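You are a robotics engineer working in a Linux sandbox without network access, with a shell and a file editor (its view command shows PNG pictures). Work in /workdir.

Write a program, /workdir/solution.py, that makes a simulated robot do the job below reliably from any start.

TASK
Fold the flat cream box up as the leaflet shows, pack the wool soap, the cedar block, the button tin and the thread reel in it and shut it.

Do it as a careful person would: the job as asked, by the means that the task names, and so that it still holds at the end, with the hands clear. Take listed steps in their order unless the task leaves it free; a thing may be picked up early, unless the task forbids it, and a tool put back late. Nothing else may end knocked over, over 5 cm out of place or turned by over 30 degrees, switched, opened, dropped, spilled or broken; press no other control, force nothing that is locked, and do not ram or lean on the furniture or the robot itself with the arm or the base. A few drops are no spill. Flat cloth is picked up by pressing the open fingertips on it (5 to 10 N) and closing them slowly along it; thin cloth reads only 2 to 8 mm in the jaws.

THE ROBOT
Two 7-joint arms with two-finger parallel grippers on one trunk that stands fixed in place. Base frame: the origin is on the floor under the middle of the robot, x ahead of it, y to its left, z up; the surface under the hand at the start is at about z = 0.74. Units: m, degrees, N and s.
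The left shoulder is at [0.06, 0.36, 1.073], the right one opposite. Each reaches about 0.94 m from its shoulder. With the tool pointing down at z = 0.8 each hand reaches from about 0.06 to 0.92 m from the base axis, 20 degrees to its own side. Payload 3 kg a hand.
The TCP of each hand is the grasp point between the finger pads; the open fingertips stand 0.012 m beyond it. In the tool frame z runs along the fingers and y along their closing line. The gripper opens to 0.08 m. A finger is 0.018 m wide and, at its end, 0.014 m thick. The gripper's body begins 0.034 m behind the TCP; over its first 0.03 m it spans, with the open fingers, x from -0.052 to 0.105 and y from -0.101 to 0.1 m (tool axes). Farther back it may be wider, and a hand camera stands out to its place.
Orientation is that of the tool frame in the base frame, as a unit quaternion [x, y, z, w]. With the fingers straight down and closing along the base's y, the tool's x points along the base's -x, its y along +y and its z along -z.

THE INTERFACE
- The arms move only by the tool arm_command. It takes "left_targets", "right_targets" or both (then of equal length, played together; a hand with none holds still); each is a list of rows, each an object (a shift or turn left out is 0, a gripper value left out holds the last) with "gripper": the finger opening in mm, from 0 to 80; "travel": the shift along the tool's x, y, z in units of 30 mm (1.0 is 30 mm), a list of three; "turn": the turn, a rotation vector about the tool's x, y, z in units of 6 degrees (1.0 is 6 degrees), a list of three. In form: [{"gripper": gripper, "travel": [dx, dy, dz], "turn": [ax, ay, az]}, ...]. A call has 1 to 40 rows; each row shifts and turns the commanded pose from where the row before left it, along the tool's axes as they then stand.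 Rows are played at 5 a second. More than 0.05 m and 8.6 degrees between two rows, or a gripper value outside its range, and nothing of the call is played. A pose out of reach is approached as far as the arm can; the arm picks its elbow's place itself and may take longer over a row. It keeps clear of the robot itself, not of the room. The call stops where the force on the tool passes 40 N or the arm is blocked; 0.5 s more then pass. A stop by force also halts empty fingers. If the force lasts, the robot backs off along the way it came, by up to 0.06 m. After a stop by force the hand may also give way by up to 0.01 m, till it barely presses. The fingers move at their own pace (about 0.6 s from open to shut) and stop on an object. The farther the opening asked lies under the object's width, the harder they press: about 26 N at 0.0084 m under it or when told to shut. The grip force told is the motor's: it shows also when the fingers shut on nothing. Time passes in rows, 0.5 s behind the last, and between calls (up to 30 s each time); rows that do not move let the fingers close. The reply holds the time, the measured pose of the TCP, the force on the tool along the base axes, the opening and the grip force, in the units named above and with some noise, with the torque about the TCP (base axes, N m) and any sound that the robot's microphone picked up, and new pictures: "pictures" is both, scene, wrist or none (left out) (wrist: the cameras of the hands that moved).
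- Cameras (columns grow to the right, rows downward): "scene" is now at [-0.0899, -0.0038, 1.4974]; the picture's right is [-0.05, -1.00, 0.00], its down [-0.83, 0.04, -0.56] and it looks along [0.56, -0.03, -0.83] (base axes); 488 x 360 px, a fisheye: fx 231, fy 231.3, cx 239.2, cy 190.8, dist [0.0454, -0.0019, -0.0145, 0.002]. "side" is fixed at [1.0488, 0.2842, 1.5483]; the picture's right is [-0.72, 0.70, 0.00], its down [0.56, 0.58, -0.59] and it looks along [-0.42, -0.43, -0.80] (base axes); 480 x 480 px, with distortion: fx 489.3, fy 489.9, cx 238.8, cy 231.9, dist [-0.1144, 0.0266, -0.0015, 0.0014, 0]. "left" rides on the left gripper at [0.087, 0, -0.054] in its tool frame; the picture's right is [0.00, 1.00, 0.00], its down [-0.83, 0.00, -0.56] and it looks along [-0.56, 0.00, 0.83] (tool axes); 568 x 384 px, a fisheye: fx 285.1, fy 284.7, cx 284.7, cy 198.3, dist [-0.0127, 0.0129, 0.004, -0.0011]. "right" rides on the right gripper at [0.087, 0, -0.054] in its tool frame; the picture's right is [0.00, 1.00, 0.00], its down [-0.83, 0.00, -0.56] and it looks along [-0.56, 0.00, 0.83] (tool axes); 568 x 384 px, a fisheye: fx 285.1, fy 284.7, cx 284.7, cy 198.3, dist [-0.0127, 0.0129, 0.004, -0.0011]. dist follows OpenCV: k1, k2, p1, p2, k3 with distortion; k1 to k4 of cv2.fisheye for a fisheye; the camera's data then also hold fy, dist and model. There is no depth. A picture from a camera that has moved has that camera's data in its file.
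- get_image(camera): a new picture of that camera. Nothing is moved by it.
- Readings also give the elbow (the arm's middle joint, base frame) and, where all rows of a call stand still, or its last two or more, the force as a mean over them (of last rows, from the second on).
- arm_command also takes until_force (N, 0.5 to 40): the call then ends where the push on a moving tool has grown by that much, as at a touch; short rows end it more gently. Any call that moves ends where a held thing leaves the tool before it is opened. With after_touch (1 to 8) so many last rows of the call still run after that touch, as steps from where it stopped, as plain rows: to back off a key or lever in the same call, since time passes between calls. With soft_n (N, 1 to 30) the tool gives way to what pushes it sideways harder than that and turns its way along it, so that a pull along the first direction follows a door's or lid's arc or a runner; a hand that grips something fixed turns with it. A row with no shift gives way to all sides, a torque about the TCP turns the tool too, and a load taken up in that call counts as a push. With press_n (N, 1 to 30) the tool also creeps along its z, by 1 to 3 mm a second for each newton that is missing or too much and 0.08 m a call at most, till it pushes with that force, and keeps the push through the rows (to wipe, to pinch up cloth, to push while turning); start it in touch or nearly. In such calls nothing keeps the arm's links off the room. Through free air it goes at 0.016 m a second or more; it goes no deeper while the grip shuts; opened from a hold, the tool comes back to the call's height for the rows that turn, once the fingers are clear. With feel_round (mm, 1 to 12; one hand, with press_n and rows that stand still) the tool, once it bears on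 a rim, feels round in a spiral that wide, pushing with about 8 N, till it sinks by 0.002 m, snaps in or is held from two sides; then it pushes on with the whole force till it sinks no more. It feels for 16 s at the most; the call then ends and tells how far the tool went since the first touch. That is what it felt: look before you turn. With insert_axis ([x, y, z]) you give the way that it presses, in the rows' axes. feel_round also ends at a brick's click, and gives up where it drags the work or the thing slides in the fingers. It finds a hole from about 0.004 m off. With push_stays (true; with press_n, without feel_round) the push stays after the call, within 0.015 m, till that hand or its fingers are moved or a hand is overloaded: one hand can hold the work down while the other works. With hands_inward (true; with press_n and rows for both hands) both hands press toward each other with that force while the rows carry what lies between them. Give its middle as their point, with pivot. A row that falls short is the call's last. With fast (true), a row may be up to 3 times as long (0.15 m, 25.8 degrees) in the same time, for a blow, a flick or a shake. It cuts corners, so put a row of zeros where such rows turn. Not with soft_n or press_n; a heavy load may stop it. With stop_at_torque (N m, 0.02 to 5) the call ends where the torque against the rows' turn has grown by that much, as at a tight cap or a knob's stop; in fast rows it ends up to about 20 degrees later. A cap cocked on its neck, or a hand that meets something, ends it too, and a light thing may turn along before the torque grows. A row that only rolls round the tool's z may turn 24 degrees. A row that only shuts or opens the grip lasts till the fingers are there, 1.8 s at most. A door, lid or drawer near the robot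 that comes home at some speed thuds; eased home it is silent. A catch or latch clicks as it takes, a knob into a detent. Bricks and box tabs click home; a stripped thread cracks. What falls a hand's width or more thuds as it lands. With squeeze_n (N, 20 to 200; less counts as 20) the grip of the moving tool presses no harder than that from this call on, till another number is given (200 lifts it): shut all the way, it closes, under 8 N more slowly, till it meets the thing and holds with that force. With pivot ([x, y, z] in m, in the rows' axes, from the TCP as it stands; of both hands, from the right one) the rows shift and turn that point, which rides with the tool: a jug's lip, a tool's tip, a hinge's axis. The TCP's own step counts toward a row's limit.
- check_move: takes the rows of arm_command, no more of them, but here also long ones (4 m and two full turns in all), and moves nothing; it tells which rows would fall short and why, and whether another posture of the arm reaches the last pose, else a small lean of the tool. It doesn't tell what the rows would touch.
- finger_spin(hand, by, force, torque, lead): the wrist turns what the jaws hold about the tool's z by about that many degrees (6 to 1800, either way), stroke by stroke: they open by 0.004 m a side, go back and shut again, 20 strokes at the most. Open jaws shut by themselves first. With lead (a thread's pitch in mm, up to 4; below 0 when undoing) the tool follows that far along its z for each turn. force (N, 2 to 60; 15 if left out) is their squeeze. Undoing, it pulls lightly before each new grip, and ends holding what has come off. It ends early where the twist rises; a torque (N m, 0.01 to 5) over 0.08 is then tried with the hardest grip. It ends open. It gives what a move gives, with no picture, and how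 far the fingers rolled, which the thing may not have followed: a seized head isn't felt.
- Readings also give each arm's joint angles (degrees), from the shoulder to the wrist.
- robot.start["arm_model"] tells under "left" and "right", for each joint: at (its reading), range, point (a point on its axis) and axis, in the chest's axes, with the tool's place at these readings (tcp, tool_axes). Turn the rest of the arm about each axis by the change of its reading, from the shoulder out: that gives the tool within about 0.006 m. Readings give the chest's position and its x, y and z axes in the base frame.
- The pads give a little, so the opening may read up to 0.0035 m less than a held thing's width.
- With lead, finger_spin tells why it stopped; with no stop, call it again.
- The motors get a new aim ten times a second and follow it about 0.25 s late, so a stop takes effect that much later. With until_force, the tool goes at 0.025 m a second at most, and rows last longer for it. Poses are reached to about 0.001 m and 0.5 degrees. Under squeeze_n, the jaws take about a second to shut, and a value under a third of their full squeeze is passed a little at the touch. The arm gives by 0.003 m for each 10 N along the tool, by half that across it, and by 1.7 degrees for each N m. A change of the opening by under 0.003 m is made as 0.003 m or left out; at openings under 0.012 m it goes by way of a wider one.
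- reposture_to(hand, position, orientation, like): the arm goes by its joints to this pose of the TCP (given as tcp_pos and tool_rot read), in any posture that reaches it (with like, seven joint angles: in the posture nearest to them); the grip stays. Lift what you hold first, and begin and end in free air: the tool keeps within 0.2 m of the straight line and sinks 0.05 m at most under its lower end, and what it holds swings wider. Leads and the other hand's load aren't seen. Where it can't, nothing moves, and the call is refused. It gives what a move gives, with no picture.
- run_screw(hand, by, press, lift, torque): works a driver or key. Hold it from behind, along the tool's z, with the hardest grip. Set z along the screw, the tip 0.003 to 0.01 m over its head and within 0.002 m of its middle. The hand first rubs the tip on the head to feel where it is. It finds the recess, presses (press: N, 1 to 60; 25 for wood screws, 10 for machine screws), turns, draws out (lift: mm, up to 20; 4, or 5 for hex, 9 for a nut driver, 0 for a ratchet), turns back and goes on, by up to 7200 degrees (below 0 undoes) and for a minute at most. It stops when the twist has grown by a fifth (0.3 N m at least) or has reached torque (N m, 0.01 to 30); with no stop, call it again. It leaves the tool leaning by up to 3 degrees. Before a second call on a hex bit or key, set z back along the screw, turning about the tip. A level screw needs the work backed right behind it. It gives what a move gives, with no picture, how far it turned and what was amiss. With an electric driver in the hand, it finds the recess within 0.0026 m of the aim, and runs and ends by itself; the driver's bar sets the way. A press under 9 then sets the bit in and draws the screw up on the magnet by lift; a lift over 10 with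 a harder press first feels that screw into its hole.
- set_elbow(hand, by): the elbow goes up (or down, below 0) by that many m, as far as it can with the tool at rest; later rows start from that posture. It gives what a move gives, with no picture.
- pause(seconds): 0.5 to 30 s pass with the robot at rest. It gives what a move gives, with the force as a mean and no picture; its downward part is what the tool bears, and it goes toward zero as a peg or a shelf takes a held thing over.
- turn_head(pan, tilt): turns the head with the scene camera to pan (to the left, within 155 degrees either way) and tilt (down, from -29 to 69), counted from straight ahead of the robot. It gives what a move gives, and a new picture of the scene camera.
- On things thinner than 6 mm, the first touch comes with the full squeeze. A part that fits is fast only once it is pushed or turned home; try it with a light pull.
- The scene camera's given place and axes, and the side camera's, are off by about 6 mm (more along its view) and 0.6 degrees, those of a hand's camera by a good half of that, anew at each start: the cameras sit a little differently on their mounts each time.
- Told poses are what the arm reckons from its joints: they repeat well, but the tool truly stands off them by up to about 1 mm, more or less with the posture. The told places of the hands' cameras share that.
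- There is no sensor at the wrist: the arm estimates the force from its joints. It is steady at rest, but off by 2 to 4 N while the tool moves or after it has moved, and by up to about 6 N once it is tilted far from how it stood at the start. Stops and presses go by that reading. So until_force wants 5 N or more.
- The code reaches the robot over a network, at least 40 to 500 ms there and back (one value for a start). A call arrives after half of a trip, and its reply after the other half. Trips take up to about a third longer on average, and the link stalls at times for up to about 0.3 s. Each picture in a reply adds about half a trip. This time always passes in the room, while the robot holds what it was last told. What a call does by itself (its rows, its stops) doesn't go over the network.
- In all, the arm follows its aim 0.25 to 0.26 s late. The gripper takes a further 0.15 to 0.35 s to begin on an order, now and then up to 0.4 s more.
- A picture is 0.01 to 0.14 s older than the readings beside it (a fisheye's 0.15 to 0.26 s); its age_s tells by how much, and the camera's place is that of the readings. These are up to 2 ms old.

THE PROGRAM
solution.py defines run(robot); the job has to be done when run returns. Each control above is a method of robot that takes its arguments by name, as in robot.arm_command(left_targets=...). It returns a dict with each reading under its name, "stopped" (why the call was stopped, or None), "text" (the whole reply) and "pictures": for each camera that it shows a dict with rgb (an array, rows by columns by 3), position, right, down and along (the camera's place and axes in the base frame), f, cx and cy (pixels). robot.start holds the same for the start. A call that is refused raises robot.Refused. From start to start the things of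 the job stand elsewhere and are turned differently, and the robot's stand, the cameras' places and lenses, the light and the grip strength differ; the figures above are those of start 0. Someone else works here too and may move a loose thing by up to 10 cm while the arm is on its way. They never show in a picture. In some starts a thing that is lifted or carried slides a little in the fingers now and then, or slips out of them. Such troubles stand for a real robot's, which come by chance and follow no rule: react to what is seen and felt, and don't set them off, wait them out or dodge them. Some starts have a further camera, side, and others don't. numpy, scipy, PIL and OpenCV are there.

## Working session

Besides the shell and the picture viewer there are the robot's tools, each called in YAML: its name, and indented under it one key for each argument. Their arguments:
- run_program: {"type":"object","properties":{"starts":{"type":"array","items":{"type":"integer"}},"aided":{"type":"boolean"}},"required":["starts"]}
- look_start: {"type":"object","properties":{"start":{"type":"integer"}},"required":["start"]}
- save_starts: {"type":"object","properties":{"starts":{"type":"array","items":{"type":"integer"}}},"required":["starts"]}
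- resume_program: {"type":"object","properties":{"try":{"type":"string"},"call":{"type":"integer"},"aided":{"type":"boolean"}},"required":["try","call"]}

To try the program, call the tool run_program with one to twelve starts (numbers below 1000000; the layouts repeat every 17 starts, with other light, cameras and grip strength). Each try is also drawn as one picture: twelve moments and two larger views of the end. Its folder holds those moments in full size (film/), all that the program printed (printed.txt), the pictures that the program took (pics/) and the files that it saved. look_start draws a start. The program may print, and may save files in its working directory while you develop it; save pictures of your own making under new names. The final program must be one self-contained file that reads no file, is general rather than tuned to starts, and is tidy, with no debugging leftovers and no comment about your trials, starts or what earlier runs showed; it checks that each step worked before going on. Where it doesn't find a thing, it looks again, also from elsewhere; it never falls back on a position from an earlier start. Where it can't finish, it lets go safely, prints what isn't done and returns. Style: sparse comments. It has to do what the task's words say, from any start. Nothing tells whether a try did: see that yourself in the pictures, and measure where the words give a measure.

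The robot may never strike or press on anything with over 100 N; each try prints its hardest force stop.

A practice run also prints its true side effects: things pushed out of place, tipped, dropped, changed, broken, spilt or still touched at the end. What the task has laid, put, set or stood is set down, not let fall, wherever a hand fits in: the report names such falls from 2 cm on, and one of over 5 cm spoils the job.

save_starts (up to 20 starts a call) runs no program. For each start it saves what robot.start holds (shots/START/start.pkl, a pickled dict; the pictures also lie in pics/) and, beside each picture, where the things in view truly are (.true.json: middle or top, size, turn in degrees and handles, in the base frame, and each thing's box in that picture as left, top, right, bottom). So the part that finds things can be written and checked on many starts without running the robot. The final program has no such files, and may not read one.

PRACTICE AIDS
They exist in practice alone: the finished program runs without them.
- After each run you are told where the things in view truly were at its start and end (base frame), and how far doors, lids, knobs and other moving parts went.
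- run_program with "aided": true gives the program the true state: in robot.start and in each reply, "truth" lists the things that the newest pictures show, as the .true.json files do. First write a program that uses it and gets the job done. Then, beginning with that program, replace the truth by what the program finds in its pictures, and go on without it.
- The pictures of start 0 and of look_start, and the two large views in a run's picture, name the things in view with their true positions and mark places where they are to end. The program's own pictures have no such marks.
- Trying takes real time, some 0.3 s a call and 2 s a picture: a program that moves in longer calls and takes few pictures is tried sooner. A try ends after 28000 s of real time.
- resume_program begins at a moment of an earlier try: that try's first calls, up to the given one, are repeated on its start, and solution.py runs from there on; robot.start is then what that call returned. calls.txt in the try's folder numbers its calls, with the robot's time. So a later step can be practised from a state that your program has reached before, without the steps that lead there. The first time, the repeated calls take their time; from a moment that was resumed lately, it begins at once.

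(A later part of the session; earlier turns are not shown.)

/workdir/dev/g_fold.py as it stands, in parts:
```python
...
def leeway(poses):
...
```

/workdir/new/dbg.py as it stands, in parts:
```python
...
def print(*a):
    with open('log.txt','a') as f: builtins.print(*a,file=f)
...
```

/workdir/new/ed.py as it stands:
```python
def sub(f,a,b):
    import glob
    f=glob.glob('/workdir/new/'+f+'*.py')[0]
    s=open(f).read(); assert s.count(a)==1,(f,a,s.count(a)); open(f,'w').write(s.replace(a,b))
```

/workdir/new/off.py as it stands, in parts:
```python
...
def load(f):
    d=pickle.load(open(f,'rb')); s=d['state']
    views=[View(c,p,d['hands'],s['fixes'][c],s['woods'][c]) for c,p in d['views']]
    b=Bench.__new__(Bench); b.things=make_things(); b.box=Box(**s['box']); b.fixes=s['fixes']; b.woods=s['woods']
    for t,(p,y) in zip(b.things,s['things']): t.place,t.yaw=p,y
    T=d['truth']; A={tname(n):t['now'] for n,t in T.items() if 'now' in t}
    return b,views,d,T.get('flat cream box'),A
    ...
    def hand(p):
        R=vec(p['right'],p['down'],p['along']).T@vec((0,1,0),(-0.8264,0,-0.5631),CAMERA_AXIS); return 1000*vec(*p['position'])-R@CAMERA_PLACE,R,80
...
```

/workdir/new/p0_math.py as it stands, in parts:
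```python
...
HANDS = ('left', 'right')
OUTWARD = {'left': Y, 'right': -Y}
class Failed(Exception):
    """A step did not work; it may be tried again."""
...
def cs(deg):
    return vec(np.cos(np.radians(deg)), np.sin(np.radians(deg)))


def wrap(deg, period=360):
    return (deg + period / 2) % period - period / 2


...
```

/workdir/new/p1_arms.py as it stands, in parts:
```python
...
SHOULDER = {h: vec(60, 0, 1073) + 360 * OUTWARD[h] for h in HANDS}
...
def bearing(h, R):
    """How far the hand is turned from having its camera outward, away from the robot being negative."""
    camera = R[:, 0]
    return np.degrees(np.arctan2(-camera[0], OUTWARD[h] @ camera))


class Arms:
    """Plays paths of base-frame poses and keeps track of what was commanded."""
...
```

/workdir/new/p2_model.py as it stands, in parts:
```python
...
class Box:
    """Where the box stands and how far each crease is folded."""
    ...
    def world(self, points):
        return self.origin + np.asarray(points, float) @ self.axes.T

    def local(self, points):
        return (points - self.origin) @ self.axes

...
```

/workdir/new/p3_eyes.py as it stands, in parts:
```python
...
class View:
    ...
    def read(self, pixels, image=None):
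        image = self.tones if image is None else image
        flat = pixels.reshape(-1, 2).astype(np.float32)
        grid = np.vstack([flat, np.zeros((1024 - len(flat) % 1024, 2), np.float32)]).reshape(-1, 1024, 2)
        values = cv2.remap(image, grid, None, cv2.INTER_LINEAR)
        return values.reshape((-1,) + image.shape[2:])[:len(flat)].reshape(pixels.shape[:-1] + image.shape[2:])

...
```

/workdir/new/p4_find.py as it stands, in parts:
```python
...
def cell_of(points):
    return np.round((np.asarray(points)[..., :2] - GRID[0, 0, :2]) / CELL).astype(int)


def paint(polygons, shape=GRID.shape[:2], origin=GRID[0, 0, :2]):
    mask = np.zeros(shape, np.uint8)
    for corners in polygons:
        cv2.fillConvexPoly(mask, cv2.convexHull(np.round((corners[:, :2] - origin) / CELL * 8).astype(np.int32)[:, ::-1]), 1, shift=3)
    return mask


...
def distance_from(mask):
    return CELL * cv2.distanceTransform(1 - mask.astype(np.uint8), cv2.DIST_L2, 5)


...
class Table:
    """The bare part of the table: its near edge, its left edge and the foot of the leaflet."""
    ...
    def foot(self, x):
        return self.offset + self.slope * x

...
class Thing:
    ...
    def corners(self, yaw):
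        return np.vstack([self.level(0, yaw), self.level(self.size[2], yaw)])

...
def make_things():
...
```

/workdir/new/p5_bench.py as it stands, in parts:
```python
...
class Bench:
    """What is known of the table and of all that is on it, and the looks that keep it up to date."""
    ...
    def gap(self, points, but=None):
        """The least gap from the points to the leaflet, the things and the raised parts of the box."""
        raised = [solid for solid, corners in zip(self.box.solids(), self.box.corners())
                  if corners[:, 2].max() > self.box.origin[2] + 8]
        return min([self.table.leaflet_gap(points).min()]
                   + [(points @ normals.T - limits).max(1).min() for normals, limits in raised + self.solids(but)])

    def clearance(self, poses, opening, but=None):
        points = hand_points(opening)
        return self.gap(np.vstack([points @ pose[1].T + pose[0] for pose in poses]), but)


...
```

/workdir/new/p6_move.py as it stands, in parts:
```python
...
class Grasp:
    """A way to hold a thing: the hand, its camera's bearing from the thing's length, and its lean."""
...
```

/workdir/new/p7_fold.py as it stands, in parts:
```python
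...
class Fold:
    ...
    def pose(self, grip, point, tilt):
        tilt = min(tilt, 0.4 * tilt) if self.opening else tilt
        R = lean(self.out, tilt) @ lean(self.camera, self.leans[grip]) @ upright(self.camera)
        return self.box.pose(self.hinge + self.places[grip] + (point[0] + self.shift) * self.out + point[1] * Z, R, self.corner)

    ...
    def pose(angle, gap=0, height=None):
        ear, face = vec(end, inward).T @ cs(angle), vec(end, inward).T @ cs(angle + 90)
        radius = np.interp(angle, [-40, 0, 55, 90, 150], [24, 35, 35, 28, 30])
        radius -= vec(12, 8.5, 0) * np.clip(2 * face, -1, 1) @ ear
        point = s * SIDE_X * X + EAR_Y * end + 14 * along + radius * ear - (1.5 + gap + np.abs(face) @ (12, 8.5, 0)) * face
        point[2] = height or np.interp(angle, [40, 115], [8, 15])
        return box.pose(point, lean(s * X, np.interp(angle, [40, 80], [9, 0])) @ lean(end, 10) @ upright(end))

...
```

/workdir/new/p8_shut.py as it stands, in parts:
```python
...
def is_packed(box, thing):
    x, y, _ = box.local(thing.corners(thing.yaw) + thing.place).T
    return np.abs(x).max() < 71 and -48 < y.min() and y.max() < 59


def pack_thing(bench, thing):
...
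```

run_program:
  starts: [38,19]
  aided: true

```text
start 38: the program ran to its end; ended at 723 s after 409 calls; force stops 1, the hardest at 40 N; side effects: none; picture: runs/099_start38/film.png
truly, at the start (base frame, m): flat cream box middle [0.627, 0.084, 0.741], turned -8.0 degrees; wool soap middle [0.792, -0.119, 0.749], turned 122.0 degrees; flat cream box inside top [0.628, 0.086, 0.743], turned -8.0 degrees; cedar block middle [0.829, 0.187, 0.749], turned -78.0 degrees; button tin middle [0.454, 0.202, 0.749], turned -39.0 degrees; thread reel middle [0.449, 0.06, 0.75], turned -165.0 degrees; box leaflet middle [0.708, -0.378, 0.873], turned 167.0 degrees; flat cream box inner wall middle [0.608, -0.046, 0.741], turned to 0.0 degrees (shut 90.0, open 0.0); flat cream box left back ear middle [0.54, 0.183, 0.741], turned to 0.0 degrees (shut 90.0, open 0.0); flat cream box left lid wing middle [0.562, 0.265, 0.741], turned to 0.0 degrees (shut 90.0, open 0.0); flat cream box wall top middle [0.611, -0.024, 0.741], turned to 0.0 degrees (shut 90.0, open 0.0); flat cream box left side middle [0.527, 0.099, 0.741], turned to 0.0 degrees (shut 90.0, open 0.0); flat cream box front wall middle [0.615, -0.001, 0.741], turned to -0.0 degrees (shut 90.0, open 0.0); flat cream box right front ear middle [0.714, -0.018, 0.741], turned to -0.0 degrees (shut 90.0, open 0.0); flat cream box lid middle [0.652, 0.249, 0.741], turned to -0.0 degrees (shut 90.0, open 0.0); flat cream box back wall middle [0.64, 0.169, 0.741], turned to -0.0 degrees (shut 90.0, open 0.0)
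truly, at the end (base frame, m): flat cream box middle [0.621, 0.026, 0.741], turned 0.0 degrees; wool soap middle [0.867, -0.062, 0.749], turned 129.0 degrees; flat cream box inside top [0.621, 0.027, 0.743], turned 0.0 degrees; cedar block middle [0.829, 0.187, 0.749], turned -78.0 degrees; button tin middle [0.423, -0.13, 0.749], turned -40.0 degrees; thread reel middle [0.424, 0.06, 0.75], turned -165.0 degrees; flat cream box lid flap middle [0.623, 0.212, 0.867], turned to 44.7 degrees (shut 90.0, open 0.0); flat cream box lid middle [0.623, 0.166, 0.81], turned to 0.6 degrees (shut 90.0, open 0.0); flat cream box left lid wing middle [0.547, 0.159, 0.822], turned to 95.6 degrees (shut 90.0, open 0.0); flat cream box right lid wing middle [0.698, 0.158, 0.822], turned to 97.8 degrees (shut 90.0, open 0.0); flat cream box wall top middle [0.621, -0.038, 0.781], turned to 80.3 degrees (shut 90.0, open 0.0); flat cream box inner wall middle [0.621, -0.034, 0.762], turned to 98.5 degrees (shut 90.0, open 0.0); flat cream box front wall middle [0.621, -0.041, 0.761], turned to 89.3 degrees (shut 90.0, open 0.0); flat cream box right front ear middle [0.679, -0.038, 0.762], turned to 89.5 degrees (shut 90.0, open 0.0); flat cream box left front ear middle [0.563, -0.037, 0.762], turned to 89.5 degrees (shut 90.0, open 0.0); flat cream box back wall middle [0.622, 0.107, 0.755], turned to 42.2 degrees (shut 90.0, open 0.0)
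truly, parts that move: flat cream box inner wall turns from 90 (shut) to 0 (open) degrees: 0 at the start, 0 to 109.6 on the way, 98.5 at the end; flat cream box left back ear turns from 90 (shut) to 0 (open) degrees: 0 at the start, -33.1 to 155.4 on the way, 88.9 at the end; flat cream box left lid wing turns from 90 (shut) to 0 (open) degrees: 0 at the start, 0 to 160.1 on the way, 95.6 at the end; flat cream box wall top turns from 90 (shut) to 0 (open) degrees: 0 at the start, 0 to 98.9 on the way, 80.3 at the end; flat cream box left side turns from 90 (shut) to 0 (open) degrees: 0 at the start, 0 to 147.6 on the way, 88.3 at the end; flat cream box front wall turns from 90 (shut) to 0 (open) degrees: -0 at the start, -0 to 90.8 on the way, 89.3 at the end; flat cream box right front ear turns from 90 (shut) to 0 (open) degrees: -0 at the start, -27.9 to 156.8 on the way, 89.5 at the end; flat cream box lid turns from 90 (shut) to 0 (open) degrees: -0 at the start, -0.1 to 10.5 on the way, 0.6 at the end

start 19: the program ran to its end; ended at 715 s after 409 calls; force stops 0; side effects: none; picture: runs/099_start19/film.png
truly, at the start (base frame, m): flat cream box middle [0.574, 0.049, 0.741], turned -166.0 degrees; wool soap middle [0.779, -0.116, 0.749], turned -115.0 degrees; flat cream box inside top [0.574, 0.048, 0.743], turned -166.0 degrees; cedar block middle [0.876, 0.096, 0.749], turned 6.0 degrees; button tin middle [0.393, -0.112, 0.749], turned -81.0 degrees; thread reel middle [0.385, 0.127, 0.75], turned 25.0 degrees; box leaflet middle [0.567, -0.4, 0.873], turned 168.0 degrees; flat cream box right lid wing middle [0.526, -0.138, 0.741], turned to 0.0 degrees (shut 90.0, open 0.0); flat cream box inner wall middle [0.542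, 0.177, 0.741], turned to 0.0 degrees (shut 90.0, open 0.0); flat cream box lid flap middle [0.633, -0.187, 0.741], turned to 0.0 degrees (shut 90.0, open 0.0); flat cream box wall top middle [0.548, 0.155, 0.741], turned to -0.0 degrees (shut 90.0, open 0.0); flat cream box front wall middle [0.553, 0.133, 0.741], turned to -0.0 degrees (shut 90.0, open 0.0); flat cream box lid middle [0.614, -0.113, 0.741], turned to -0.0 degrees (shut 90.0, open 0.0); flat cream box right front ear middle [0.455, 0.11, 0.741], turned to -0.0 degrees (shut 90.0, open 0.0); flat cream box left front ear middle [0.651, 0.158, 0.741], turned to -0.0 degrees (shut 90.0, open 0.0); flat cream box right back ear middle [0.497, -0.058, 0.741], turned to 0.0 degrees (shut 90.0, open 0.0)
truly, at the end (base frame, m): flat cream box middle [0.577, 0.117, 0.741], turned -178.0 degrees; wool soap middle [0.543, 0.13, 0.752], turned -178.0 degrees; flat cream box inside top [0.577, 0.115, 0.743], turned -178.0 degrees; cedar block middle [0.613, 0.134, 0.752], turned 2.0 degrees; button tin middle [0.549, 0.083, 0.752], turned -79.0 degrees; thread reel middle [0.611, 0.088, 0.753], turned -33.0 degrees; box leaflet middle [0.567, -0.4, 0.873], turned 168.0 degrees; flat cream box wall top middle [0.574, 0.181, 0.781], turned to 81.4 degrees (shut 90.0, open 0.0); flat cream box right front ear middle [0.517, 0.178, 0.761], turned to 89.5 degrees (shut 90.0, open 0.0); flat cream box front wall middle [0.574, 0.184, 0.761], turned to 89.3 degrees (shut 90.0, open 0.0); flat cream box lid flap middle [0.575, 0.172, 0.765], turned to 85.9 degrees (shut 90.0, open 0.0); flat cream box inner wall middle [0.575, 0.177, 0.762], turned to 97.4 degrees (shut 90.0, open 0.0); flat cream box right lid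 wing middle [0.501, 0.109, 0.766], turned to 93.9 degrees (shut 90.0, open 0.0); flat cream box right side middle [0.496, 0.114, 0.761], turned to 90.7 degrees (shut 90.0, open 0.0); flat cream box lid middle [0.577, 0.11, 0.78], turned to 93.3 degrees (shut 90.0, open 0.0); flat cream box left front ear middle [0.632, 0.183, 0.761], turned to 89.5 degrees (shut 90.0, open 0.0)
truly, parts that move: flat cream box right lid wing turns from 90 (shut) to 0 (open) degrees: 0 at the start, 0 to 158.9 on the way, 93.9 at the end; flat cream box inner wall turns from 90 (shut) to 0 (open) degrees: 0 at the start, -0.4 to 108 on the way, 97.4 at the end; flat cream box lid flap turns from 90 (shut) to 0 (open) degrees: 0 at the start, 0 to 96.7 on the way, 85.9 at the end; flat cream box wall top turns from 90 (shut) to 0 (open) degrees: -0 at the start, -0.7 to 98.7 on the way, 81.4 at the end; flat cream box front wall turns from 90 (shut) to 0 (open) degrees: -0 at the start, -0 to 90.7 on the way, 89.3 at the end; flat cream box lid turns from 90 (shut) to 0 (open) degrees: -0 at the start, -0.3 to 93.3 on the way, 93.3 at the end; flat cream box right front ear turns from 90 (shut) to 0 (open) degrees: -0 at the start, -53.5 to 157.1 on the way, 89.5 at the end; flat cream box left front ear turns from 90 (shut) to 0 (open) degrees: -0 at the start, -28.6 to 156.4 on the way, 89.5 at the end
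```

```bash
cd /workdir/new; ./lg 2
```

```text
=== runs/099_start19
## survey call 22 t 25.3 table near 284 left 196 foot -305
  carry 34 button tin right turn 270 tilt 0 lift 10 2 [ 393. -111.] -> [ 380. -112.] off [1. 1.] err (array([0., 1.]), 0, 0)
  look 39 ag=0.90 at [574.4  49.7 740.1] 193.9 err [0.4 0.7] -0.1
  look 47 ag=0.90 at [570.9 103.1 740. ] 184.5 err [-0.1  0.1] -0.5
  look 55 ag=0.87 at [570.7 111.  740.2] 181.6 err [-0.3  0. ] -0.4
## arrange call 55 t 65.9
  look 58 ag=0.82 at [570.5 110.7 740.2] 181.7 err [-0.5 -0.3] -0.3
  look 77 ag=0.88 at [572.6 110.9 740.2] 181.3 err [ 0.6 -1.1] 0.3 Rside=89(90) Rbe=-26(-26) Rfe=-27(-26)
  look 96 ag=0.83 at [573.2 111.7 740.2] 181.8 err [ 0.2 -1.3] -0.2 Lside=87(87) Lbe=-13(-13) Lfe=-13(-13)
## fold_sides call 96 t 151.1
  look 114 ag=0.83 at [573.3 112.2 740.2] 181.8 err [ 0.3 -0.8] -0.2 Rside=82 Rbe=88(88) Lside=82(82) Lbe=90(89)
  look 134 ag=0.76 at [573.2 112.1 740.2] 182.0 err [ 0.2 -0.9] -0.0 Rside=91 Rfe=90(90) Lside=88(87) Lfe=89(89)
## fold_ears call 134 t 237.4
  look 137 ag=0.76 at [573.4 112.5 740.2] 181.9 err [ 0.4 -0.5] -0.1
  look 151 ag=0.78 at [573.7 112.6 740.2] 182.0 err [ 0.7 -0.4] -0.0 front=1(0) rim=-2(-0) inner=-2(-0)
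  look 165 ag=0.78 at [574.6 112.9 740.2] 182.0 err [ 0.6 -0.1] 0.0 front=13(11) rim=-2(0) inner=-1(0)
   NOTE 185 heard: click, click
  look 193 ag=0.76 at [574.6 111.9 740.2] 181.9 err [-0.4 -0.1] -0.1 front=89(89) rim=95(81) inner=72(98)
## fold_front call 193 t 336.2
  look 196 ag=0.74 at [575.2 110.6 740.2] 181.9 err [ 0.2 -1.4] -0.1
  look 215 ag=0.76 at [574.9 110.7 740.2] 182.1 err [ 0.9 -1.3] 0.1 Rwing=95
  look 234 ag=0.75 at [575.6 110.2 740.2] 181.9 err [ 0.6 -0.8] -0.1 Lwing=97(97)
## fold_wings call 234 t 422.1
  look 253 ag=0.75 at [575.8 109.8 740.2] 181.8 err [ 0.8 -1.2] -0.2 flap=50(50)
## fold_flap call 253 t 457.0
  look 256 ag=0.79 at [575.6 111.  740.2] 181.7 err [0.6 0. ] -0.3
  look 272 ag=0.70 at [575.9 109.9 740.2] 181.7 err [-0.1 -1.1] -0.3 back=42(41) flap=50(45)
## raise_back_wall call 272 t 499.0
  carry 285 wool soap right turn 90 tilt -10 lift 10 2 [ 775. -117.] -> [756.  16.] off [ 1. -2.] err (array([-1., -1.]), 2, 0)
  look 290 ag=0.72 at [576.1 110.6 740.2] 181.6 err [ 0.1 -0.4] -0.4 flap=50(45)
  carry 302 wool soap left turn 180 tilt 0 lift 49 2 [757.  14.] -> [539.7 124.5] off [2. 7.] err (array([0.7, 0.5]), 1, 0)
  look 307 ag=0.48 at [575.8 110.9 740.2] 181.4 err [-0.2 -6.1] -0.6 flap=50(45)
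  look 307 ag=0.48 at [575.8 110.9 740.2] 181.6 err [-0.2 -6.1] -0.4 flap=50(45)
  look 307 ag=0.17 at [587.3 126.3 740.2] 181.2 err [11.3  9.3] -0.8 flap=50(45)
  look 315 ag=0.65 at [575.8 115.4 740.2] 181.4 err [-0.2 -1.6] -0.6 flap=50(45)
  carry 327 cedar block left turn 0 tilt -29 lift 10 2 [873.  94.] -> [752. 140.] off [0. 0.] err (array([0., 0.]), 1, 0)
  look 332 ag=0.65 at [575.6 115.5 740.2] 181.5 err [-0.4 -1.5] -0.5 flap=50(45)
  carry 344 cedar block left turn 0 tilt 0 lift 49 2 [752. 140.] -> [611.1 133.5] off [-6.  2.] err (array([-6.9, -0.5]), 1, 0)
  look 349 ag=0.62 at [576.2 117.9 740.2] 182.0 err [ 0.2 -1.1] -0.0 flap=50(45)
  carry 361 button tin left turn 90 tilt 0 lift 49 3 [ 381. -111.] -> [547.3  85.9] off [ 1. -4.] err (array([ 0.3, -3.1]), 0, 0)
  look 366 ag=0.63 at [576.4 118.  740.2] 182.2 err [ 0.4 -1. ] 0.2 flap=50(45)
  carry 378 thread reel left turn 150 tilt 0 lift 49 2 [390. 126.] -> [609.5  88.2] off [0. 1.] err (array([-0.5, -0.8]), 0, 0)
  look 383 ag=0.62 at [576.2 118.  740.2] 182.1 err [ 0.2 -1. ] 0.1 flap=50(45)
## pack call 383 t 656.1
  look 407 ag=0.63 at [577.5 117.1 740.2] 182.2 err [0.5 0.1] 0.2 back=90(87) lid=90(93) flap=50(86)
## shut call 407 t 710.3
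ALL DONE
=== runs/099_start38
## survey call 22 t 30.2 table near 380 left 248 foot -251
  carry 34 wool soap right turn 90 tilt 10 lift 10 2 [ 791. -115.] -> [ 816. -116.] off [0. 1.] err (array([1., 2.]), 1, 0)
  carry 48 button tin left turn 90 tilt 0 lift 28 2 [452. 202.] -> [ 424. -128.] off [ 0. -1.] err (array([1., 1.]), 0, 0)
  carry 62 thread reel left turn 90 tilt 0 lift 10 2 [448.  59.] -> [424.  60.] off [0. 0.] err (array([0., 0.]), 0, 0)
  look 67 ag=0.89 at [626.9  84.5 739.7] 351.5 err [-0.1  0.5] -0.5
  look 75 ag=0.89 at [618.   29.5 739.8] 357.8 err [-1.   1.5] -0.2
  look 83 ag=0.88 at [614.3  21.8 739.7] 359.3 err [-0.7  0.8] 0.3
## arrange call 83 t 122.2
  look 86 ag=0.87 at [614.7  22.4 739.7] 359.2 err [-0.3  1.4] 0.2
  look 105 ag=0.85 at [614.8  22.8 739.7] 359.5 err [-1.2  0.8] -0.5 Rside=87(87) Rbe=-13(-13) Rfe=-13(-13)
  look 124 ag=0.86 at [615.9  23.5 739.7] 359.3 err [-0.1  1.5] 0.3 Lside=87(88) Lbe=-15(-15) Lfe=-15(-15)
## fold_sides call 124 t 216.9
  look 142 ag=0.83 at [616.2  23.6 739.7] 359.3 err [-0.8  1.6] 0.3 Rside=82(82) Rbe=90(89) Lside=82 Lbe=90(89)
  look 162 ag=0.79 at [616.7  23.4 739.7] 359.4 err [-0.3  1.4] 0.4 Rside=88(87) Rfe=90(90) Lside=88 Lfe=90(90)
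## fold_ears call 162 t 312.5
  look 165 ag=0.79 at [616.8  23.4 739.7] 359.4 err [-0.2  1.4] 0.4
  look 179 ag=0.78 at [616.9  23.1 739.7] 359.2 err [-0.1  1.1] 0.2 front=1(0) rim=-1(-0) inner=-1(0)
  look 193 ag=0.78 at [617.3  22.7 739.7] 359.0 err [-0.7  0.7] 0.0 front=13(12) rim=-1(0) inner=-2(0)
   STOP 196 stopped in row 4 (left hand): the force on the tool passed its limit at 40 N (the readings are from after the 
rolling the front wall: stopped in row 4 (left hand): the force on the tool passed its limit at 40 N (the readings are from after the stop); the commanded pose is now the measured one
  look 201 ag=0.77 at [617.2  22.9 739.7] 359.0 err [-0.8  0.9] 0.0 front=13(12) rim=-2(0) inner=-2(0)
   NOTE 223 heard: click, click
  look 231 ag=0.71 at [617.8  24.6 739.7] 359.1 err [-0.2  1.6] 0.1 front=90(89) rim=52(80) inner=93(99)
## fold_front call 231 t 441.1
  look 234 ag=0.77 at [617.4  25.1 739.7] 359.1 err [-0.6  2.1] 0.1
  look 253 ag=0.77 at [618.3  25.7 739.7] 359.4 err [-0.7  1.7] -0.6 Rwing=98(98)
  look 268 ag=0.77 at [619.   26.3 739.7] 359.2 err [-1.   1.3] 0.2 Lwing=4
  look 287 ag=0.77 at [619.6  26.7 739.7] 359.2 err [-1.4  1.7] 0.2 Lwing=96(96)
## fold_wings call 287 t 565.2
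  look 306 ag=0.73 at [620.9  27.4 739.7] 359.3 err [-1.1  2.4] 0.3 flap=51(50)
## fold_flap call 306 t 602.7
  look 309 ag=0.67 at [620.9  26.4 739.7] 359.3 err [-1.1  1.4] 0.3
  look 325 ag=0.63 at [620.8  27.3 739.7] 359.5 err [-0.2  1.3] -0.5 back=42(42) flap=51(45)
## raise_back_wall call 325 t 648.4
  carry 328 wool soap right turn 180 tilt -19 lift 49 2 [ 816. -115.] -> [656.7  12. ] off [198.3 -83. ] err (array([-12.,  -9.]), -4, 0)
  look 333 ag=0.64 at [620.8  27.5 739.7] 359.5 err [-0.2  1.5] -0.5 flap=51(45)
packing the wool soap: no room for the wool soap
  look 337 ag=0.66 at [620.8  26.9 739.7] 359.5 err [-0.2  0.9] -0.5 flap=51(45)
packing the wool soap: no room for the wool soap
  look 341 ag=0.66 at [621.   27.3 739.7] 359.6 err [0.  1.3] -0.4 flap=51(45)
packing the wool soap: no room for the wool soap
  look 345 ag=0.67 at [620.8  27.2 739.7] 359.5 err [-0.2  1.2] -0.5 flap=51(45)
packing the wool soap: no room for the wool soap
  look 349 ag=0.67 at [620.8  27.1 739.7] 359.5 err [-0.2  1.1] -0.5 flap=51(45)
packing the wool soap: no room for the wool soap
  look 353 ag=0.66 at [620.9  27.2 739.7] 359.5 err [-0.1  1.2] -0.5 flap=51(45)
packing the wool soap: no room for the wool soap
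  look 357 ag=0.66 at [620.8  27.2 739.7] 359.5 err [-0.2  1.2] -0.5 flap=51(45)
packing the wool soap: no room for the wool soap
  look 361 ag=0.67 at [620.9  27.2 739.7] 359.5 err [-0.1  1.2] -0.5 flap=51(45)
packing the wool soap: no room for the wool soap
  look 365 ag=0.65 at [620.9  27.1 739.7] 359.5 err [-0.1  1.1] -0.5 flap=51(45)
packing the wool soap: no room for the wool soap
  look 369 ag=0.66 at [620.8  27.2 739.7] 359.5 err [-0.2  1.2] -0.5 flap=51(45)
packing the wool soap: no room for the wool soap
  look 373 ag=0.65 at [620.9  27.2 739.7] 359.6 err [-0.1  1.2] -0.4 flap=51(45)
packing the wool soap: no room for the wool soap
  look 377 ag=0.67 at [620.9  27.4 739.7] 359.5 err [-0.1  1.4] -0.5 flap=51(45)
packing the wool soap: no room for the wool soap
  look 381 ag=0.67 at [620.8  27.  739.7] 359.5 err [-0.2  1. ] -0.5 flap=51(45)
packing the wool soap: no room for the wool soap
  look 385 ag=0.65 at [620.9  27.  739.7] 359.5 err [-0.1  1. ] -0.5 flap=51(45)
packing the wool soap: no room for the wool soap
  look 389 ag=0.67 at [620.8  27.4 739.7] 359.5 err [-0.2  1.4] -0.5 flap=51(45)
packing the wool soap: no room for the wool soap
  look 393 ag=0.65 at [620.8  27.1 739.7] 359.5 err [-0.2  1.1] -0.5 flap=51(45)
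packing the wool soap: no room for the wool soap
  look 397 ag=0.68 at [620.8  27.2 739.7] 359.5 err [-0.2  1.2] -0.5 flap=51(45)
packing the wool soap: no room for the wool soap
  look 401 ag=0.66 at [620.8  27.1 739.7] 359.5 err [-0.2  1.1] -0.5 flap=51(45)
packing the wool soap: no room for the wool soap
  look 405 ag=0.67 at [620.8  27.1 739.7] 359.5 err [-0.2  1.1] -0.5 flap=51(45)
packing the wool soap: no room for the wool soap
  look 409 ag=0.66 at [620.8  27.2 739.7] 359.5 err [-0.2  1.2] -0.5 flap=51(45)
Traceback (most recent call last):
  File "solution.py", line 1627, in drive
    f(b); mark(b,f.__name__)
    ~^^^
  File "solution.py", line 1539, in pack
    raise Failed('the %s is not in the box' % left[0].name)
<run_path>.Failed: the wool soap is not in the box
22:24:21
```

```bash
cd /workdir/runs; awk '$1>=166&&$1<=168||$1>=180&&$1<=182||$1>=194&&$1<=197||$1>=202&&$1<=204' 099_start38/trace.txt; echo; awk '$1>=291&&$1<=305||$1>=338&&$1<=344' 099_start19/trace.txt; echo;  awk '$1>=169&&$1<=176||$1>=185&&$1<=190' 099_start38/trace.txt; cat ../new/off.py
```

```text
166 319 come_down<pin L[-0.2 44.6 60.9] lag[-0.2 -0.1 -0.3] F[-2 0 2] g0 e-329
167 322 come_down<pin L[0.2 43.8 14.8] lag[0.2 -0.9 0.6] F[0 0 4] g0 e-329
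168 323 pin<action L[-0.5 44.1 6.1] lag[1.4 -0.2 9.2] F[-5 2 23] g0 e-329
180 346 come_down<pin L[-0.1 44 61.6] lag[-0.1 -0.7 0.3] F[-1 1 2] g0 e-331
181 349 come_down<pin L[0 44.9 13.9] lag[0 0.2 -0.4] F[-2 2 4] g0 e-331
182 351 pin<action L[-0.6 45 6 ] lag[1.4 0.7 9.1] F[-4 1 25] g0 e-331
194 376 come_down<pin L[-0.2 44.9 61.6] lag[-0.2 0.2 0.4] F[-1 1 1] g0 e-340
195 378 come_down<pin L[-0.4 44.4 14.9] lag[-0.4 -0.3 0.7] F[-1 1 1] g0 e-340
196 380 pin<action L[-0.8 44.5 6.4] lag[0 0 0] F[-1 2 1] g0 e-340
197 381 ease_off<attempt L[-1.2 44.5 9.9] lag[-0.4 0 -0.5] F[-1 2 -0] g0 R[0.9 -130 176.9] lag[0.2 -0.3 0.3] F[0 1 0] g80 e-340
202 388 come_down<pin L[0.2 45 61.5] lag[0.3 0.3 0.3] F[-1 1 2] g0 e-340
203 391 come_down<pin L[0 44.5 14.3] lag[0.1 -0.2 0.1] F[-2 2 3] g0 e-340
204 393 pin<action L[-1 44.4 6 ] lag[1 0.1 9.1] F[-6 4 22] g0 e-340

291 526 fly<carry L[-176.7 103.4 84.4] lag[1.2 1.7 -0.6] F[0 0 -1] g79 R[159.4 435.5 368 ] lag[0.8 -0.7 0.2] F[0 0 -1] g80 e-312
293 527 carry<carry L[-177.3 101.3 37.5] lag[0.7 -0.4 0.4] F[1 0 1] g58 e-312
294 529 carry<carry L[-177.4 101.5 5.2] lag[0.6 -0.2 0.1] F[1 1 1] g58 e-312
295 531 carry<carry L[-177.6 101.4 5.4] lag[0.4 -0.3 0.4] F[1 1 1] g36 e-312
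296 532 carry<carry L[-177.8 100.9 53.8] lag[0.2 -0.8 -0.2] F[0 1 -2] g36 e-312
297 535 carry<carry L[35.1 -17.4 55.3] lag[-0.9 -2.3 1.2] F[-1 1 -0] g36 e-312
298 538 carry<carry L[35.1 -16.5 8 ] lag[-1 -1.4 0.9] F[1 0 1] g36 e-312
299 539 carry<carry L[35.2 -17.5 8.2] lag[-0.9 -2.4 1.1] F[1 1 -1] g44 e-312
300 541 carry<carry L[35.5 -17.4 87.1] lag[-0.6 -2.3 0.1] F[1 1 -0] g44 e-312
301 542 carry<carry L[35.5 -17.2 87.1] lag[-0.6 -2.1 0.1] F[0 0 -1] g80 e-312
303 543 ease_off<attempt L[34.3 -18.8 91.7] lag[-1.1 -1.7 0.6] F[1 0 -1] g80 R[159.1 435.7 372.1] lag[-0.2 0 0.2] F[0 0 -1] g80 e-312
304 545 fly<look L[34.3 -18.7 179.6] lag[-1.1 -1.6 0.4] F[0 1 1] g80 R[159.3 435.6 372 ] lag[0 -0.1 0.1] F[0 0 -1] g80 e-312
305 548 fly<look L[-2.1 -61.4 189.3] lag[-2.2 -1.4 0.1] F[1 0 0] g80 R[-1.2 140.8 188.1] lag[-1.2 0.8 -1.1] F[1 2 -1] g80 e-312
338 589 carry<carry L[-176.4 -20.6 53.1] lag[0.5 -0.8 -0.9] F[0 0 -1] g31 e-304
339 591 carry<carry L[-35.6 -18.2 54.6] lag[0.3 -1.2 0.5] F[-1 0 -1] g31 e-304
340 594 carry<carry L[-36.1 -17.7 8 ] lag[-0.2 -0.7 0.9] F[1 0 -0] g31 e-304
341 595 carry<carry L[-36.1 -17.8 8.1] lag[-0.2 -0.8 1 ] F[2 0 -0] g40 e-304
342 597 carry<carry L[-36 -18.3 87.3] lag[-0.1 -1.3 0.2] F[-1 0 -1] g40 e-304
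343 598 carry<carry L[-36 -18.2 87.4] lag[-0.1 -1.2 0.4] F[-1 0 -1] g80 e-304

169 327 come_down<lift l F[-3 1 22] R[0.5 -188.7 57.4] lag[0.5 0.5 0.6] F[-1 1 1] g44 e-303
170 330 come_down<lift l F[-3 1 23] R[-1.1 -189.5 9 ] lag[-1.1 -0.3 -0.8] F[0 1 1] g44 e-295
171 331 lift<action l F[-2 1 22] R[-1.2 -189.6 2.2] lag[-0.9 -0.3 1.6] F[-3 -1 5] g44 e-295
172 332 lift<action l F[-2 1 22] R[-0.6 -186.4 2.2] lag[-0.2 -2.8 1.3] F[-2 -5 5] g43 e-293
173 335 lift<action l F[-2 0 22] R[-1.1 -163.8 49.9] lag[-0.7 -0.8 -0.7] F[0 0 -0] g44 e-331
174 336 lift<action l F[-2 1 22] R[-0.7 -190.4 43.4] lag[-0.7 -0.6 0.2] F[0 0 -0] g44 e-319
175 337 ease_off<attempt L[-0.1 44.2 10 ] lag[0 0.2 -0.1] F[-1 1 1] g0 R[-1.7 -190.7 46.4] lag[-1 -0.3 -1 ] F[0 -1 0] g44 e-319
176 339 fly<look L[-0.1 43.8 138.8] lag[0 -0.2 -0.2] F[-1 0 0] g0 R[-2 -190.9 137.3] lag[-1.3 -0.5 -0.7] F[0 0 -1] g44 e-327
185 359 lift<action l F[-2 1 24] R[0.8 -189.9 2.4] lag[1.1 -0.6 1.8] F[-2 -1 4] g44 e-301
186 360 lift<action l F[-3 1 24] R[0 -186.2 2.5] lag[0.5 -2.5 1.6] F[-1 -4 3] g43 e-298
187 362 lift<action l F[-4 2 24] R[0 -163.2 51 ] lag[0.5 -0.6 0.4] F[1 -2 -1] g44 e-337
188 364 lift<action l F[-4 2 25] R[0.7 -190.2 43 ] lag[0.7 -0.4 -0.2] F[-2 0 -0] g44 e-325
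189 365 ease_off<attempt L[0.2 45.3 9.6] lag[0.4 0.4 -0.5] F[-1 0 2] g0 R[2 -190.3 46.1] lag[1.3 -0.1 -0.9] F[-1 0 0] g44 e-325
190 367 fly<look L[-0.5 45.3 138.9] lag[-0.3 0.4 -0.2] F[-2 0 1] g0 R[1.3 -190.1 137.4] lag[0.6 0.1 -0.6] F[0 -1 0] g44 e-331
import glob,pickle,sys
src=''.join(open(f).read() for f in sorted(glob.glob('/workdir/new/p[0-9]_*.py')))
exec(src)
np.set_printoptions(precision=1,suppress=True,linewidth=200)
def tname(n): return n[15:].replace('lid wing','wing').replace('lid flap','flap').replace('wall top','rim')
def load(f):
    d=pickle.load(open(f,'rb')); s=d['state']
    views=[View(c,p,d['hands'],s['fixes'][c],s['woods'][c]) for c,p in d['views']]
    b=Bench.__new__(Bench); b.things=make_things(); b.box=Box(**s['box']); b.fixes=s['fixes']; b.woods=s['woods']
    for t,(p,y) in zip(b.things,s['things']): t.place,t.yaw=p,y
    T=d['truth']; A={tname(n):t['now'] for n,t in T.items() if 'now' in t}
    return b,views,d,T.get('flat cream box'),A
def draw(views,box,name,scale=2):
    from PIL import Image
    out=[]
    for v in views:
        im=cv2.resize(v.picture['rgb'],None,fx=scale,fy=scale,interpolation=cv2.INTER_CUBIC)
        o=Outline(v,box,3); ag=o.agreement()
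        for p,a in zip(v.project(o.points),ag): cv2.circle(im,tuple(int(round((c+0.5)*scale-0.5)) for c in p),1,(0,255,0) if a>0.5 else (255,0,0),-1)
        out.append(im[:, 110*scale:460*scale])
    Image.fromarray(np.hstack(out)).save(name)
def picviews(run,lo,hi,fixes=None):
    import json
    from PIL import Image
    fixes=fixes or {c:np.zeros(6) for c in CAMERAS}; woods={c:np.zeros(3) for c in CAMERAS}; P=[]
    for f in sorted(glob.glob(f'/workdir/runs/{run}/pics/*.png')):
        n,c=f.split('/')[-1][:-4].split('_')
        if lo<=int(n)<=hi and c!='side':
            p=json.load(open(f[:-3]+'json')); p['rgb']=np.array(Image.open(f).convert('RGB')); P.append((int(n),c,p))
    def hand(p):
        R=vec(p['right'],p['down'],p['along']).T@vec((0,1,0),(-0.8264,0,-0.5631),CAMERA_AXIS); return 1000*vec(*p['position'])-R@CAMERA_PLACE,R,80
    return [View(c,p,[hand(min((q for q in P if q[1]==h),key=lambda q:abs(q[0]-n))[2]) for h in HANDS],fixes[c],woods[c]) for n,c,p in P],fixes
```

View /workdir/runs/099_start19/film.png

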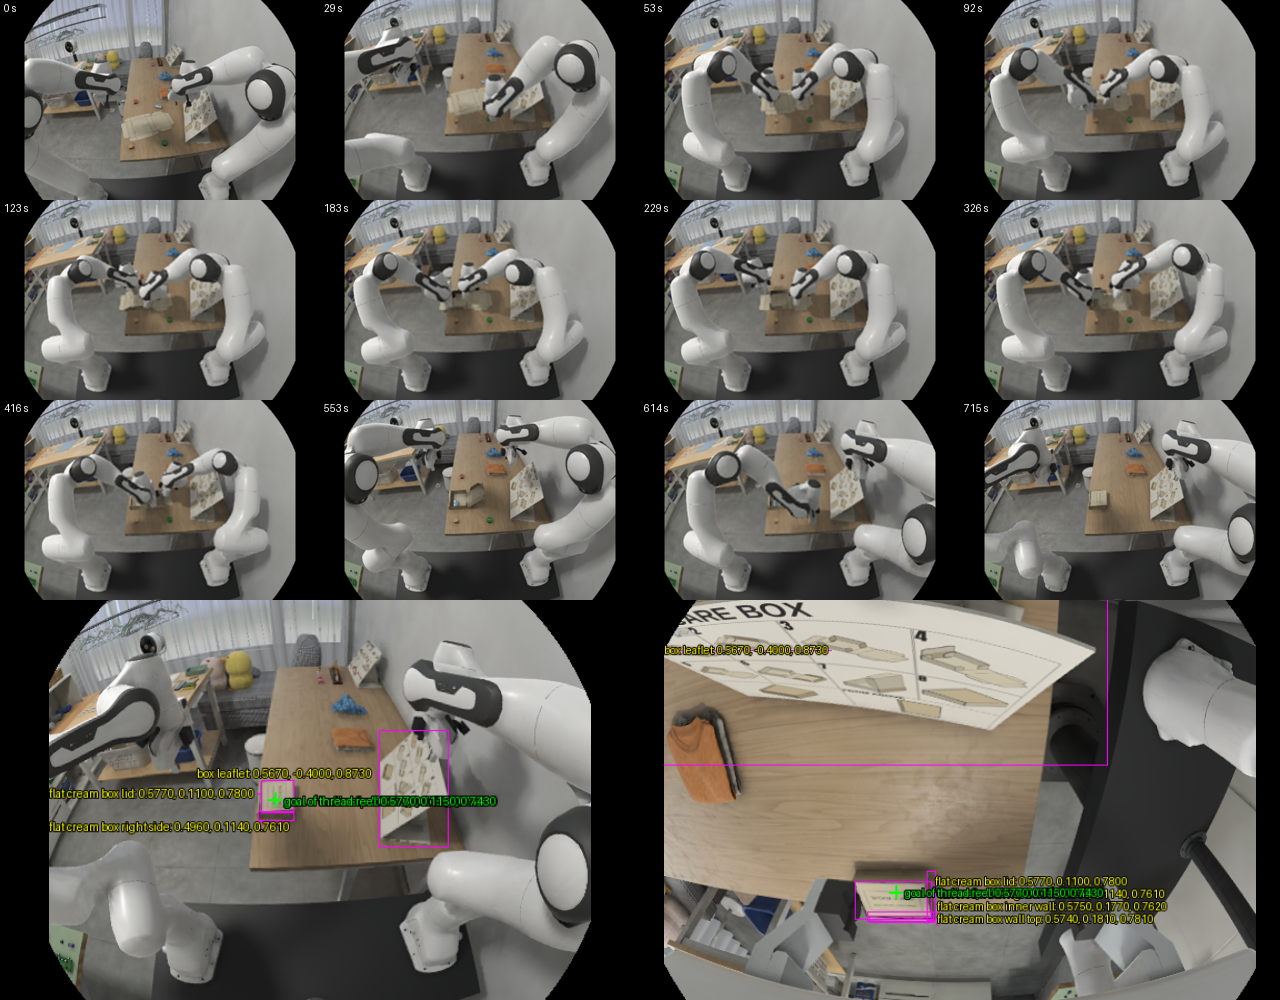

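```bash
cd /workdir/new; cat >> off.py <<'E'
def loadstate(f):
    s=pickle.load(open(f,'rb')); s=s.get('state',s)
    b=Bench.__new__(Bench); b.things=make_things(); b.box=Box(**s['box']); b.fixes=s['fixes']; b.woods=s['woods']
    b.table=Table.__new__(Table); vars(b.table).update(s['table']); b.arms=Arms.__new__(Arms)
    for t,(p,y) in zip(b.things,s['things']): t.place,t.yaw=p,y
    return b
E
cat > o3.py <<'E'
exec(open('off.py').read())
b=loadstate('../runs/099_start38/look_333.pkl'); t=b.things[0]; print(t.place,t.yaw,t.snags)
for h in HANDS:
  for turn in range(0,360,90):
    print(h,turn,[(tilt,round(leeway({h:Grasp(t,h,turn,tilt).pose(t.place,t.yaw)})),round(bearing(h,Grasp(t,h,turn,tilt).pose(t.place,t.yaw)[1])),round(b.clearance([Grasp(t,h,turn,tilt).pose(t.place,t.yaw)],70,t))) for tilt in (0,-19,-38,19)])
E
python3 o3.py
```

```text
[855.  -71.  739.7] 125.0 []
left 0 [(0, -112, 35, 57), (-19, -175, 35, 73), (-38, -243, 35, 86), (19, -60, 35, 42)]
left 90 [(0, -112, 125, 63), (-19, -145, 125, 70), (-38, -183, 125, 95), (19, -87, 125, 46)]
left 180 [(0, -112, -145, 57), (-19, -60, -145, 42), (-38, -29, -145, 28), (19, -175, -145, 73)]
left 270 [(0, -112, -55, 63), (-19, -87, -55, 46), (-38, -73, -55, 28), (19, -145, -55, 81)]
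right 0 [(0, -54, 145, 57), (-19, -74, 145, 73), (-38, -102, 145, 86), (19, -41, 145, 42)]
right 90 [(0, -54, 55, 63), (-19, -122, 55, 70), (-38, -195, 55, 95), (19, 1, 55, 46)]
right 180 [(0, -54, -35, 57), (-19, -41, -35, 42), (-38, -38, -35, 28), (19, -74, -35, 73)]
right 270 [(0, -54, -125, 63), (-19, 1, -125, 46), (-38, 32, -125, 28), (19, -122, -125, 81)]
```

```bash
cd /workdir/new; python3 - <<'E'
import pickle,numpy as np
np.set_printoptions(precision=3,suppress=True,linewidth=200)
m=pickle.load(open('../runs/099_start38/state_22.pkl','rb'))['model']['right']
for k,v in m.items(): print(k,np.array(v).tolist())
E
ls /workdir /workdir/old 2>/dev/null | head -40; grep -l "def ik" /workdir/*.py /workdir/*/*.py 2>/dev/null | head
```

```text
at [8.64, 7.87, 4.61, 116.59, -0.78, 55.6, 13.61]
range [[-164.0, 164.0], [-99.0, 99.0], [-164.0, 164.0], [6.0, 174.0], [-164.0, 164.0], [-33.0, 179.0], [-209.0, 119.0]]
point [[0.06, -0.36, 0.0], [0.06, -0.36, 0.0], [0.1028, -0.3535, 0.313], [0.1823, -0.3347, 0.3018], [0.5357, -0.2502, 0.1527], [0.5357, -0.2502, 0.1527], [0.6212, -0.2295, 0.0456]]
axis [[0.0, 0.0, 1.0], [-0.1501, 0.9887, 0.0], [0.1354, 0.0206, 0.9906], [-0.2283, 0.9735, 0.011], [0.8015, 0.1944, -0.5655], [-0.2358, 0.9718, -0.0002], [-0.0005, -0.0004, -1.0]]
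slides [False, False, False, False, False, False, False]
tcp [0.6211, -0.2295, -0.0544]
tool_axes [[-1.0, -0.0006, 0.0005], [-0.0006, 1.0, -0.0004], [-0.0005, -0.0004, -1.0]]
/workdir:
__pycache__
dev
new
pics
runs
shots
solution.py
start0
view
```

```bash
cd /workdir/new; python3 - <<'E'
from ed import sub
sub('p6',"""        self.width = thing.size[0 if turn % 180 else 1]
        self.opening = min(80, self.width + 22)
""","""        self.width = thing.size[int(abs(wrap(turn, 180)) < 45)]
        self.skew = 0 if thing.round else abs(wrap(turn, 90))
        self.opening = min(80, self.width + 22 + 0.6 * self.skew)
""")
sub('p6',"""        if room < 8 or not -105 < turn < 140:
""","""        reach = pose[0] - SHOULDER[self.hand]
        inward = np.degrees(np.arctan2(-reach @ OUTWARD[self.hand], reach[0]))
        if room < 6 or not -112 - min(inward, 30) < turn < 140:
""")
sub('p6',"""    options = []
    for h in HANDS:
        for turn in range(0, 360, 30 if thing.round else 180 if cameras else 90):
""","""    turns = range(0, 180, 30) if thing.round else [0] if cameras else (0, 15, 30, 72, 90, 108, 150, 165)
    options = []
    for h in HANDS:
        for turn in np.r_[turns, np.add(turns, 180)]:
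""")
sub('p6',"(-29, -38, 19)","(-29, -38, -47, 19)")
sub('p6',"abs(tilt) + 0.3 * grasp.width","abs(tilt) + 1.2 * grasp.skew + 0.3 * grasp.width")
sub('p4',"0.33, (36, -15)","0.33, (36, -9)")
sub('p4',"0, (-36, -17)","0, (-36, -12)")
sub('p4',"0, (30, 31)","0, (-31, 33)")
sub('p4',"1, (-32, 31)","1, (32, 35)")
E
cat > o4.py <<'E'
exec(open('off.py').read())
import time
rng=np.random.default_rng(int(sys.argv[2]))
def carry(bench,thing,goal,grasp,route): thing.place,thing.yaw=goal,route[-1][1]; LOG.append((grasp.hand[0],int(grasp.turn),grasp.tilt))
bad=0;N=0;tm=0
for it in range(int(sys.argv[3])):
    b=loadstate(sys.argv[1]); k=rng.integers(4); t=b.things[k]
    for u in b.things[:k]: u.place,u.yaw=b.box.world(u.slot),b.box.yaw
    p=t.place+rng.uniform(30,100)*np.r_[cs(rng.uniform(0,360)),0]; t.place=p; t.yaw+=rng.uniform(-30,30)
    c=tuple(cell_of(p))
    if distance_from(~b.table.top)[c]<12 or b.gap(t.corners(t.yaw)+p,t)<8 or distance_from(paint(b.box.corners()[:1]))[c]<t.radius or b.table.free[c]<t.radius or min(np.linalg.norm((p-SHOULDER[h])[:2]) for h in HANDS)>875: continue
    LOG=[];N+=1;t0=time.time()
    try:
        for i in range(5):
            if is_packed(b.box,t): break
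            pack_thing(b,t)
        else: raise Failed('loop')
    except Failed as e: bad+=1; print(t.name,p[:2],b.box.local(p)[:2],round(t.yaw),round(min(np.linalg.norm((p-SHOULDER[h])[:2]) for h in HANDS)),'gap %.0f foot %.0f'%(b.gap(t.corners(t.yaw)+t.place,t),p[1]-b.table.foot(p[0])),e,LOG)
    tm=max(tm,time.time()-t0)
print(bad,N,tm)
E
(timeout 560 python3 o4.py ../runs/099_start38/state_325.pkl 0 150 > /tmp/a.txt &  timeout 560 python3 o4.py ../runs/099_start19/state_272.pkl 1 150 > /tmp/b.txt; wait); cat /tmp/a.txt /tmp/b.txt
```

```text
cedar block [797.5 119. ] [175.9  93.2] 94 776 gap 74 foot 412 loop [('l', 270, -19), ('l', 270, -29), ('l', 270, -19), ('l', 270, -29), ('l', 270, -19)]
cedar block [776.4 165.1] [154.5 139. ] 90 742 gap 76 foot 454 loop [('l', 270, -10), ('l', 270, -29), ('l', 270, -29), ('l', 270, -29), ('l', 270, -29)]
cedar block [732.6 213. ] [110.3 186.5] 116 688 gap 46 foot 493 no room for the cedar block []
cedar block [739.1 200. ] [116.9 173.6] 85 698 gap 41 foot 481 no room for the cedar block []
cedar block [881.4 163.4] [259.4 138.2] 73 845 gap 69 foot 475 loop [('l', 270, -29), ('l', 270, -19), ('l', 270, -19), ('l', 270, -19), ('l', 270, -19)]
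wool soap [ 857.4 -173.4] [ 238.3 -198.7] 101 819 gap 69 foot 133 loop [('r', 270, -29), ('l', 270, -19), ('l', 270, -19), ('l', 270, -19), ('l', 270, -19)]
cedar block [910.3 222. ] [287.9 197.1] 94 861 gap 74 foot 539 loop [('l', 270, -29), ('l', 270, -29), ('l', 270, -19), ('l', 270, -29), ('l', 270, -19)]
cedar block [860.8 206.4] [238.6 181. ] 75 815 gap 70 foot 513 loop [('l', 270, -29), ('l', 270, -19), ('l', 270, -19), ('l', 270, -19), ('l', 270, -19)]
wool soap [ 832.2 -178.5] [ 213.1 -204.1] 98 793 gap 71 foot 122 loop [('r', 270, -19), ('l', 270, -19), ('l', 270, -19), ('l', 270, -19), ('l', 270, -19)]
cedar block [740.5 199.1] [118.3 172.8] 120 699 gap 38 foot 480 no room for the cedar block []
cedar block [891.  149.8] [269.2 124.7] 75 857 gap 70 foot 463 loop [('l', 270, -29), ('l', 270, -19), ('l', 270, -19), ('l', 270, -19), ('l', 270, -19)]
cedar block [794.4 209.9] [172.1 184. ] 71 750 gap 68 foot 503 loop [('l', 270, -10), ('l', 270, -19), ('l', 270, -19), ('l', 270, -19), ('l', 270, -19)]
cedar block [896.9 146.4] [275.1 121.3] 100 864 gap 72 foot 461 loop [('l', 270, -38), ('l', 270, -19), ('l', 270, -19), ('l', 270, -19), ('l', 270, -19)]
cedar block [799.3 162.4] [177.4 136.5] 96 765 gap 73 foot 456 loop [('l', 270, -19), ('l', 270, -19), ('l', 270, -19), ('l', 270, -19), ('l', 270, -19)]
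14 102 1.896956443786621
0 118 4.8017683029174805
```

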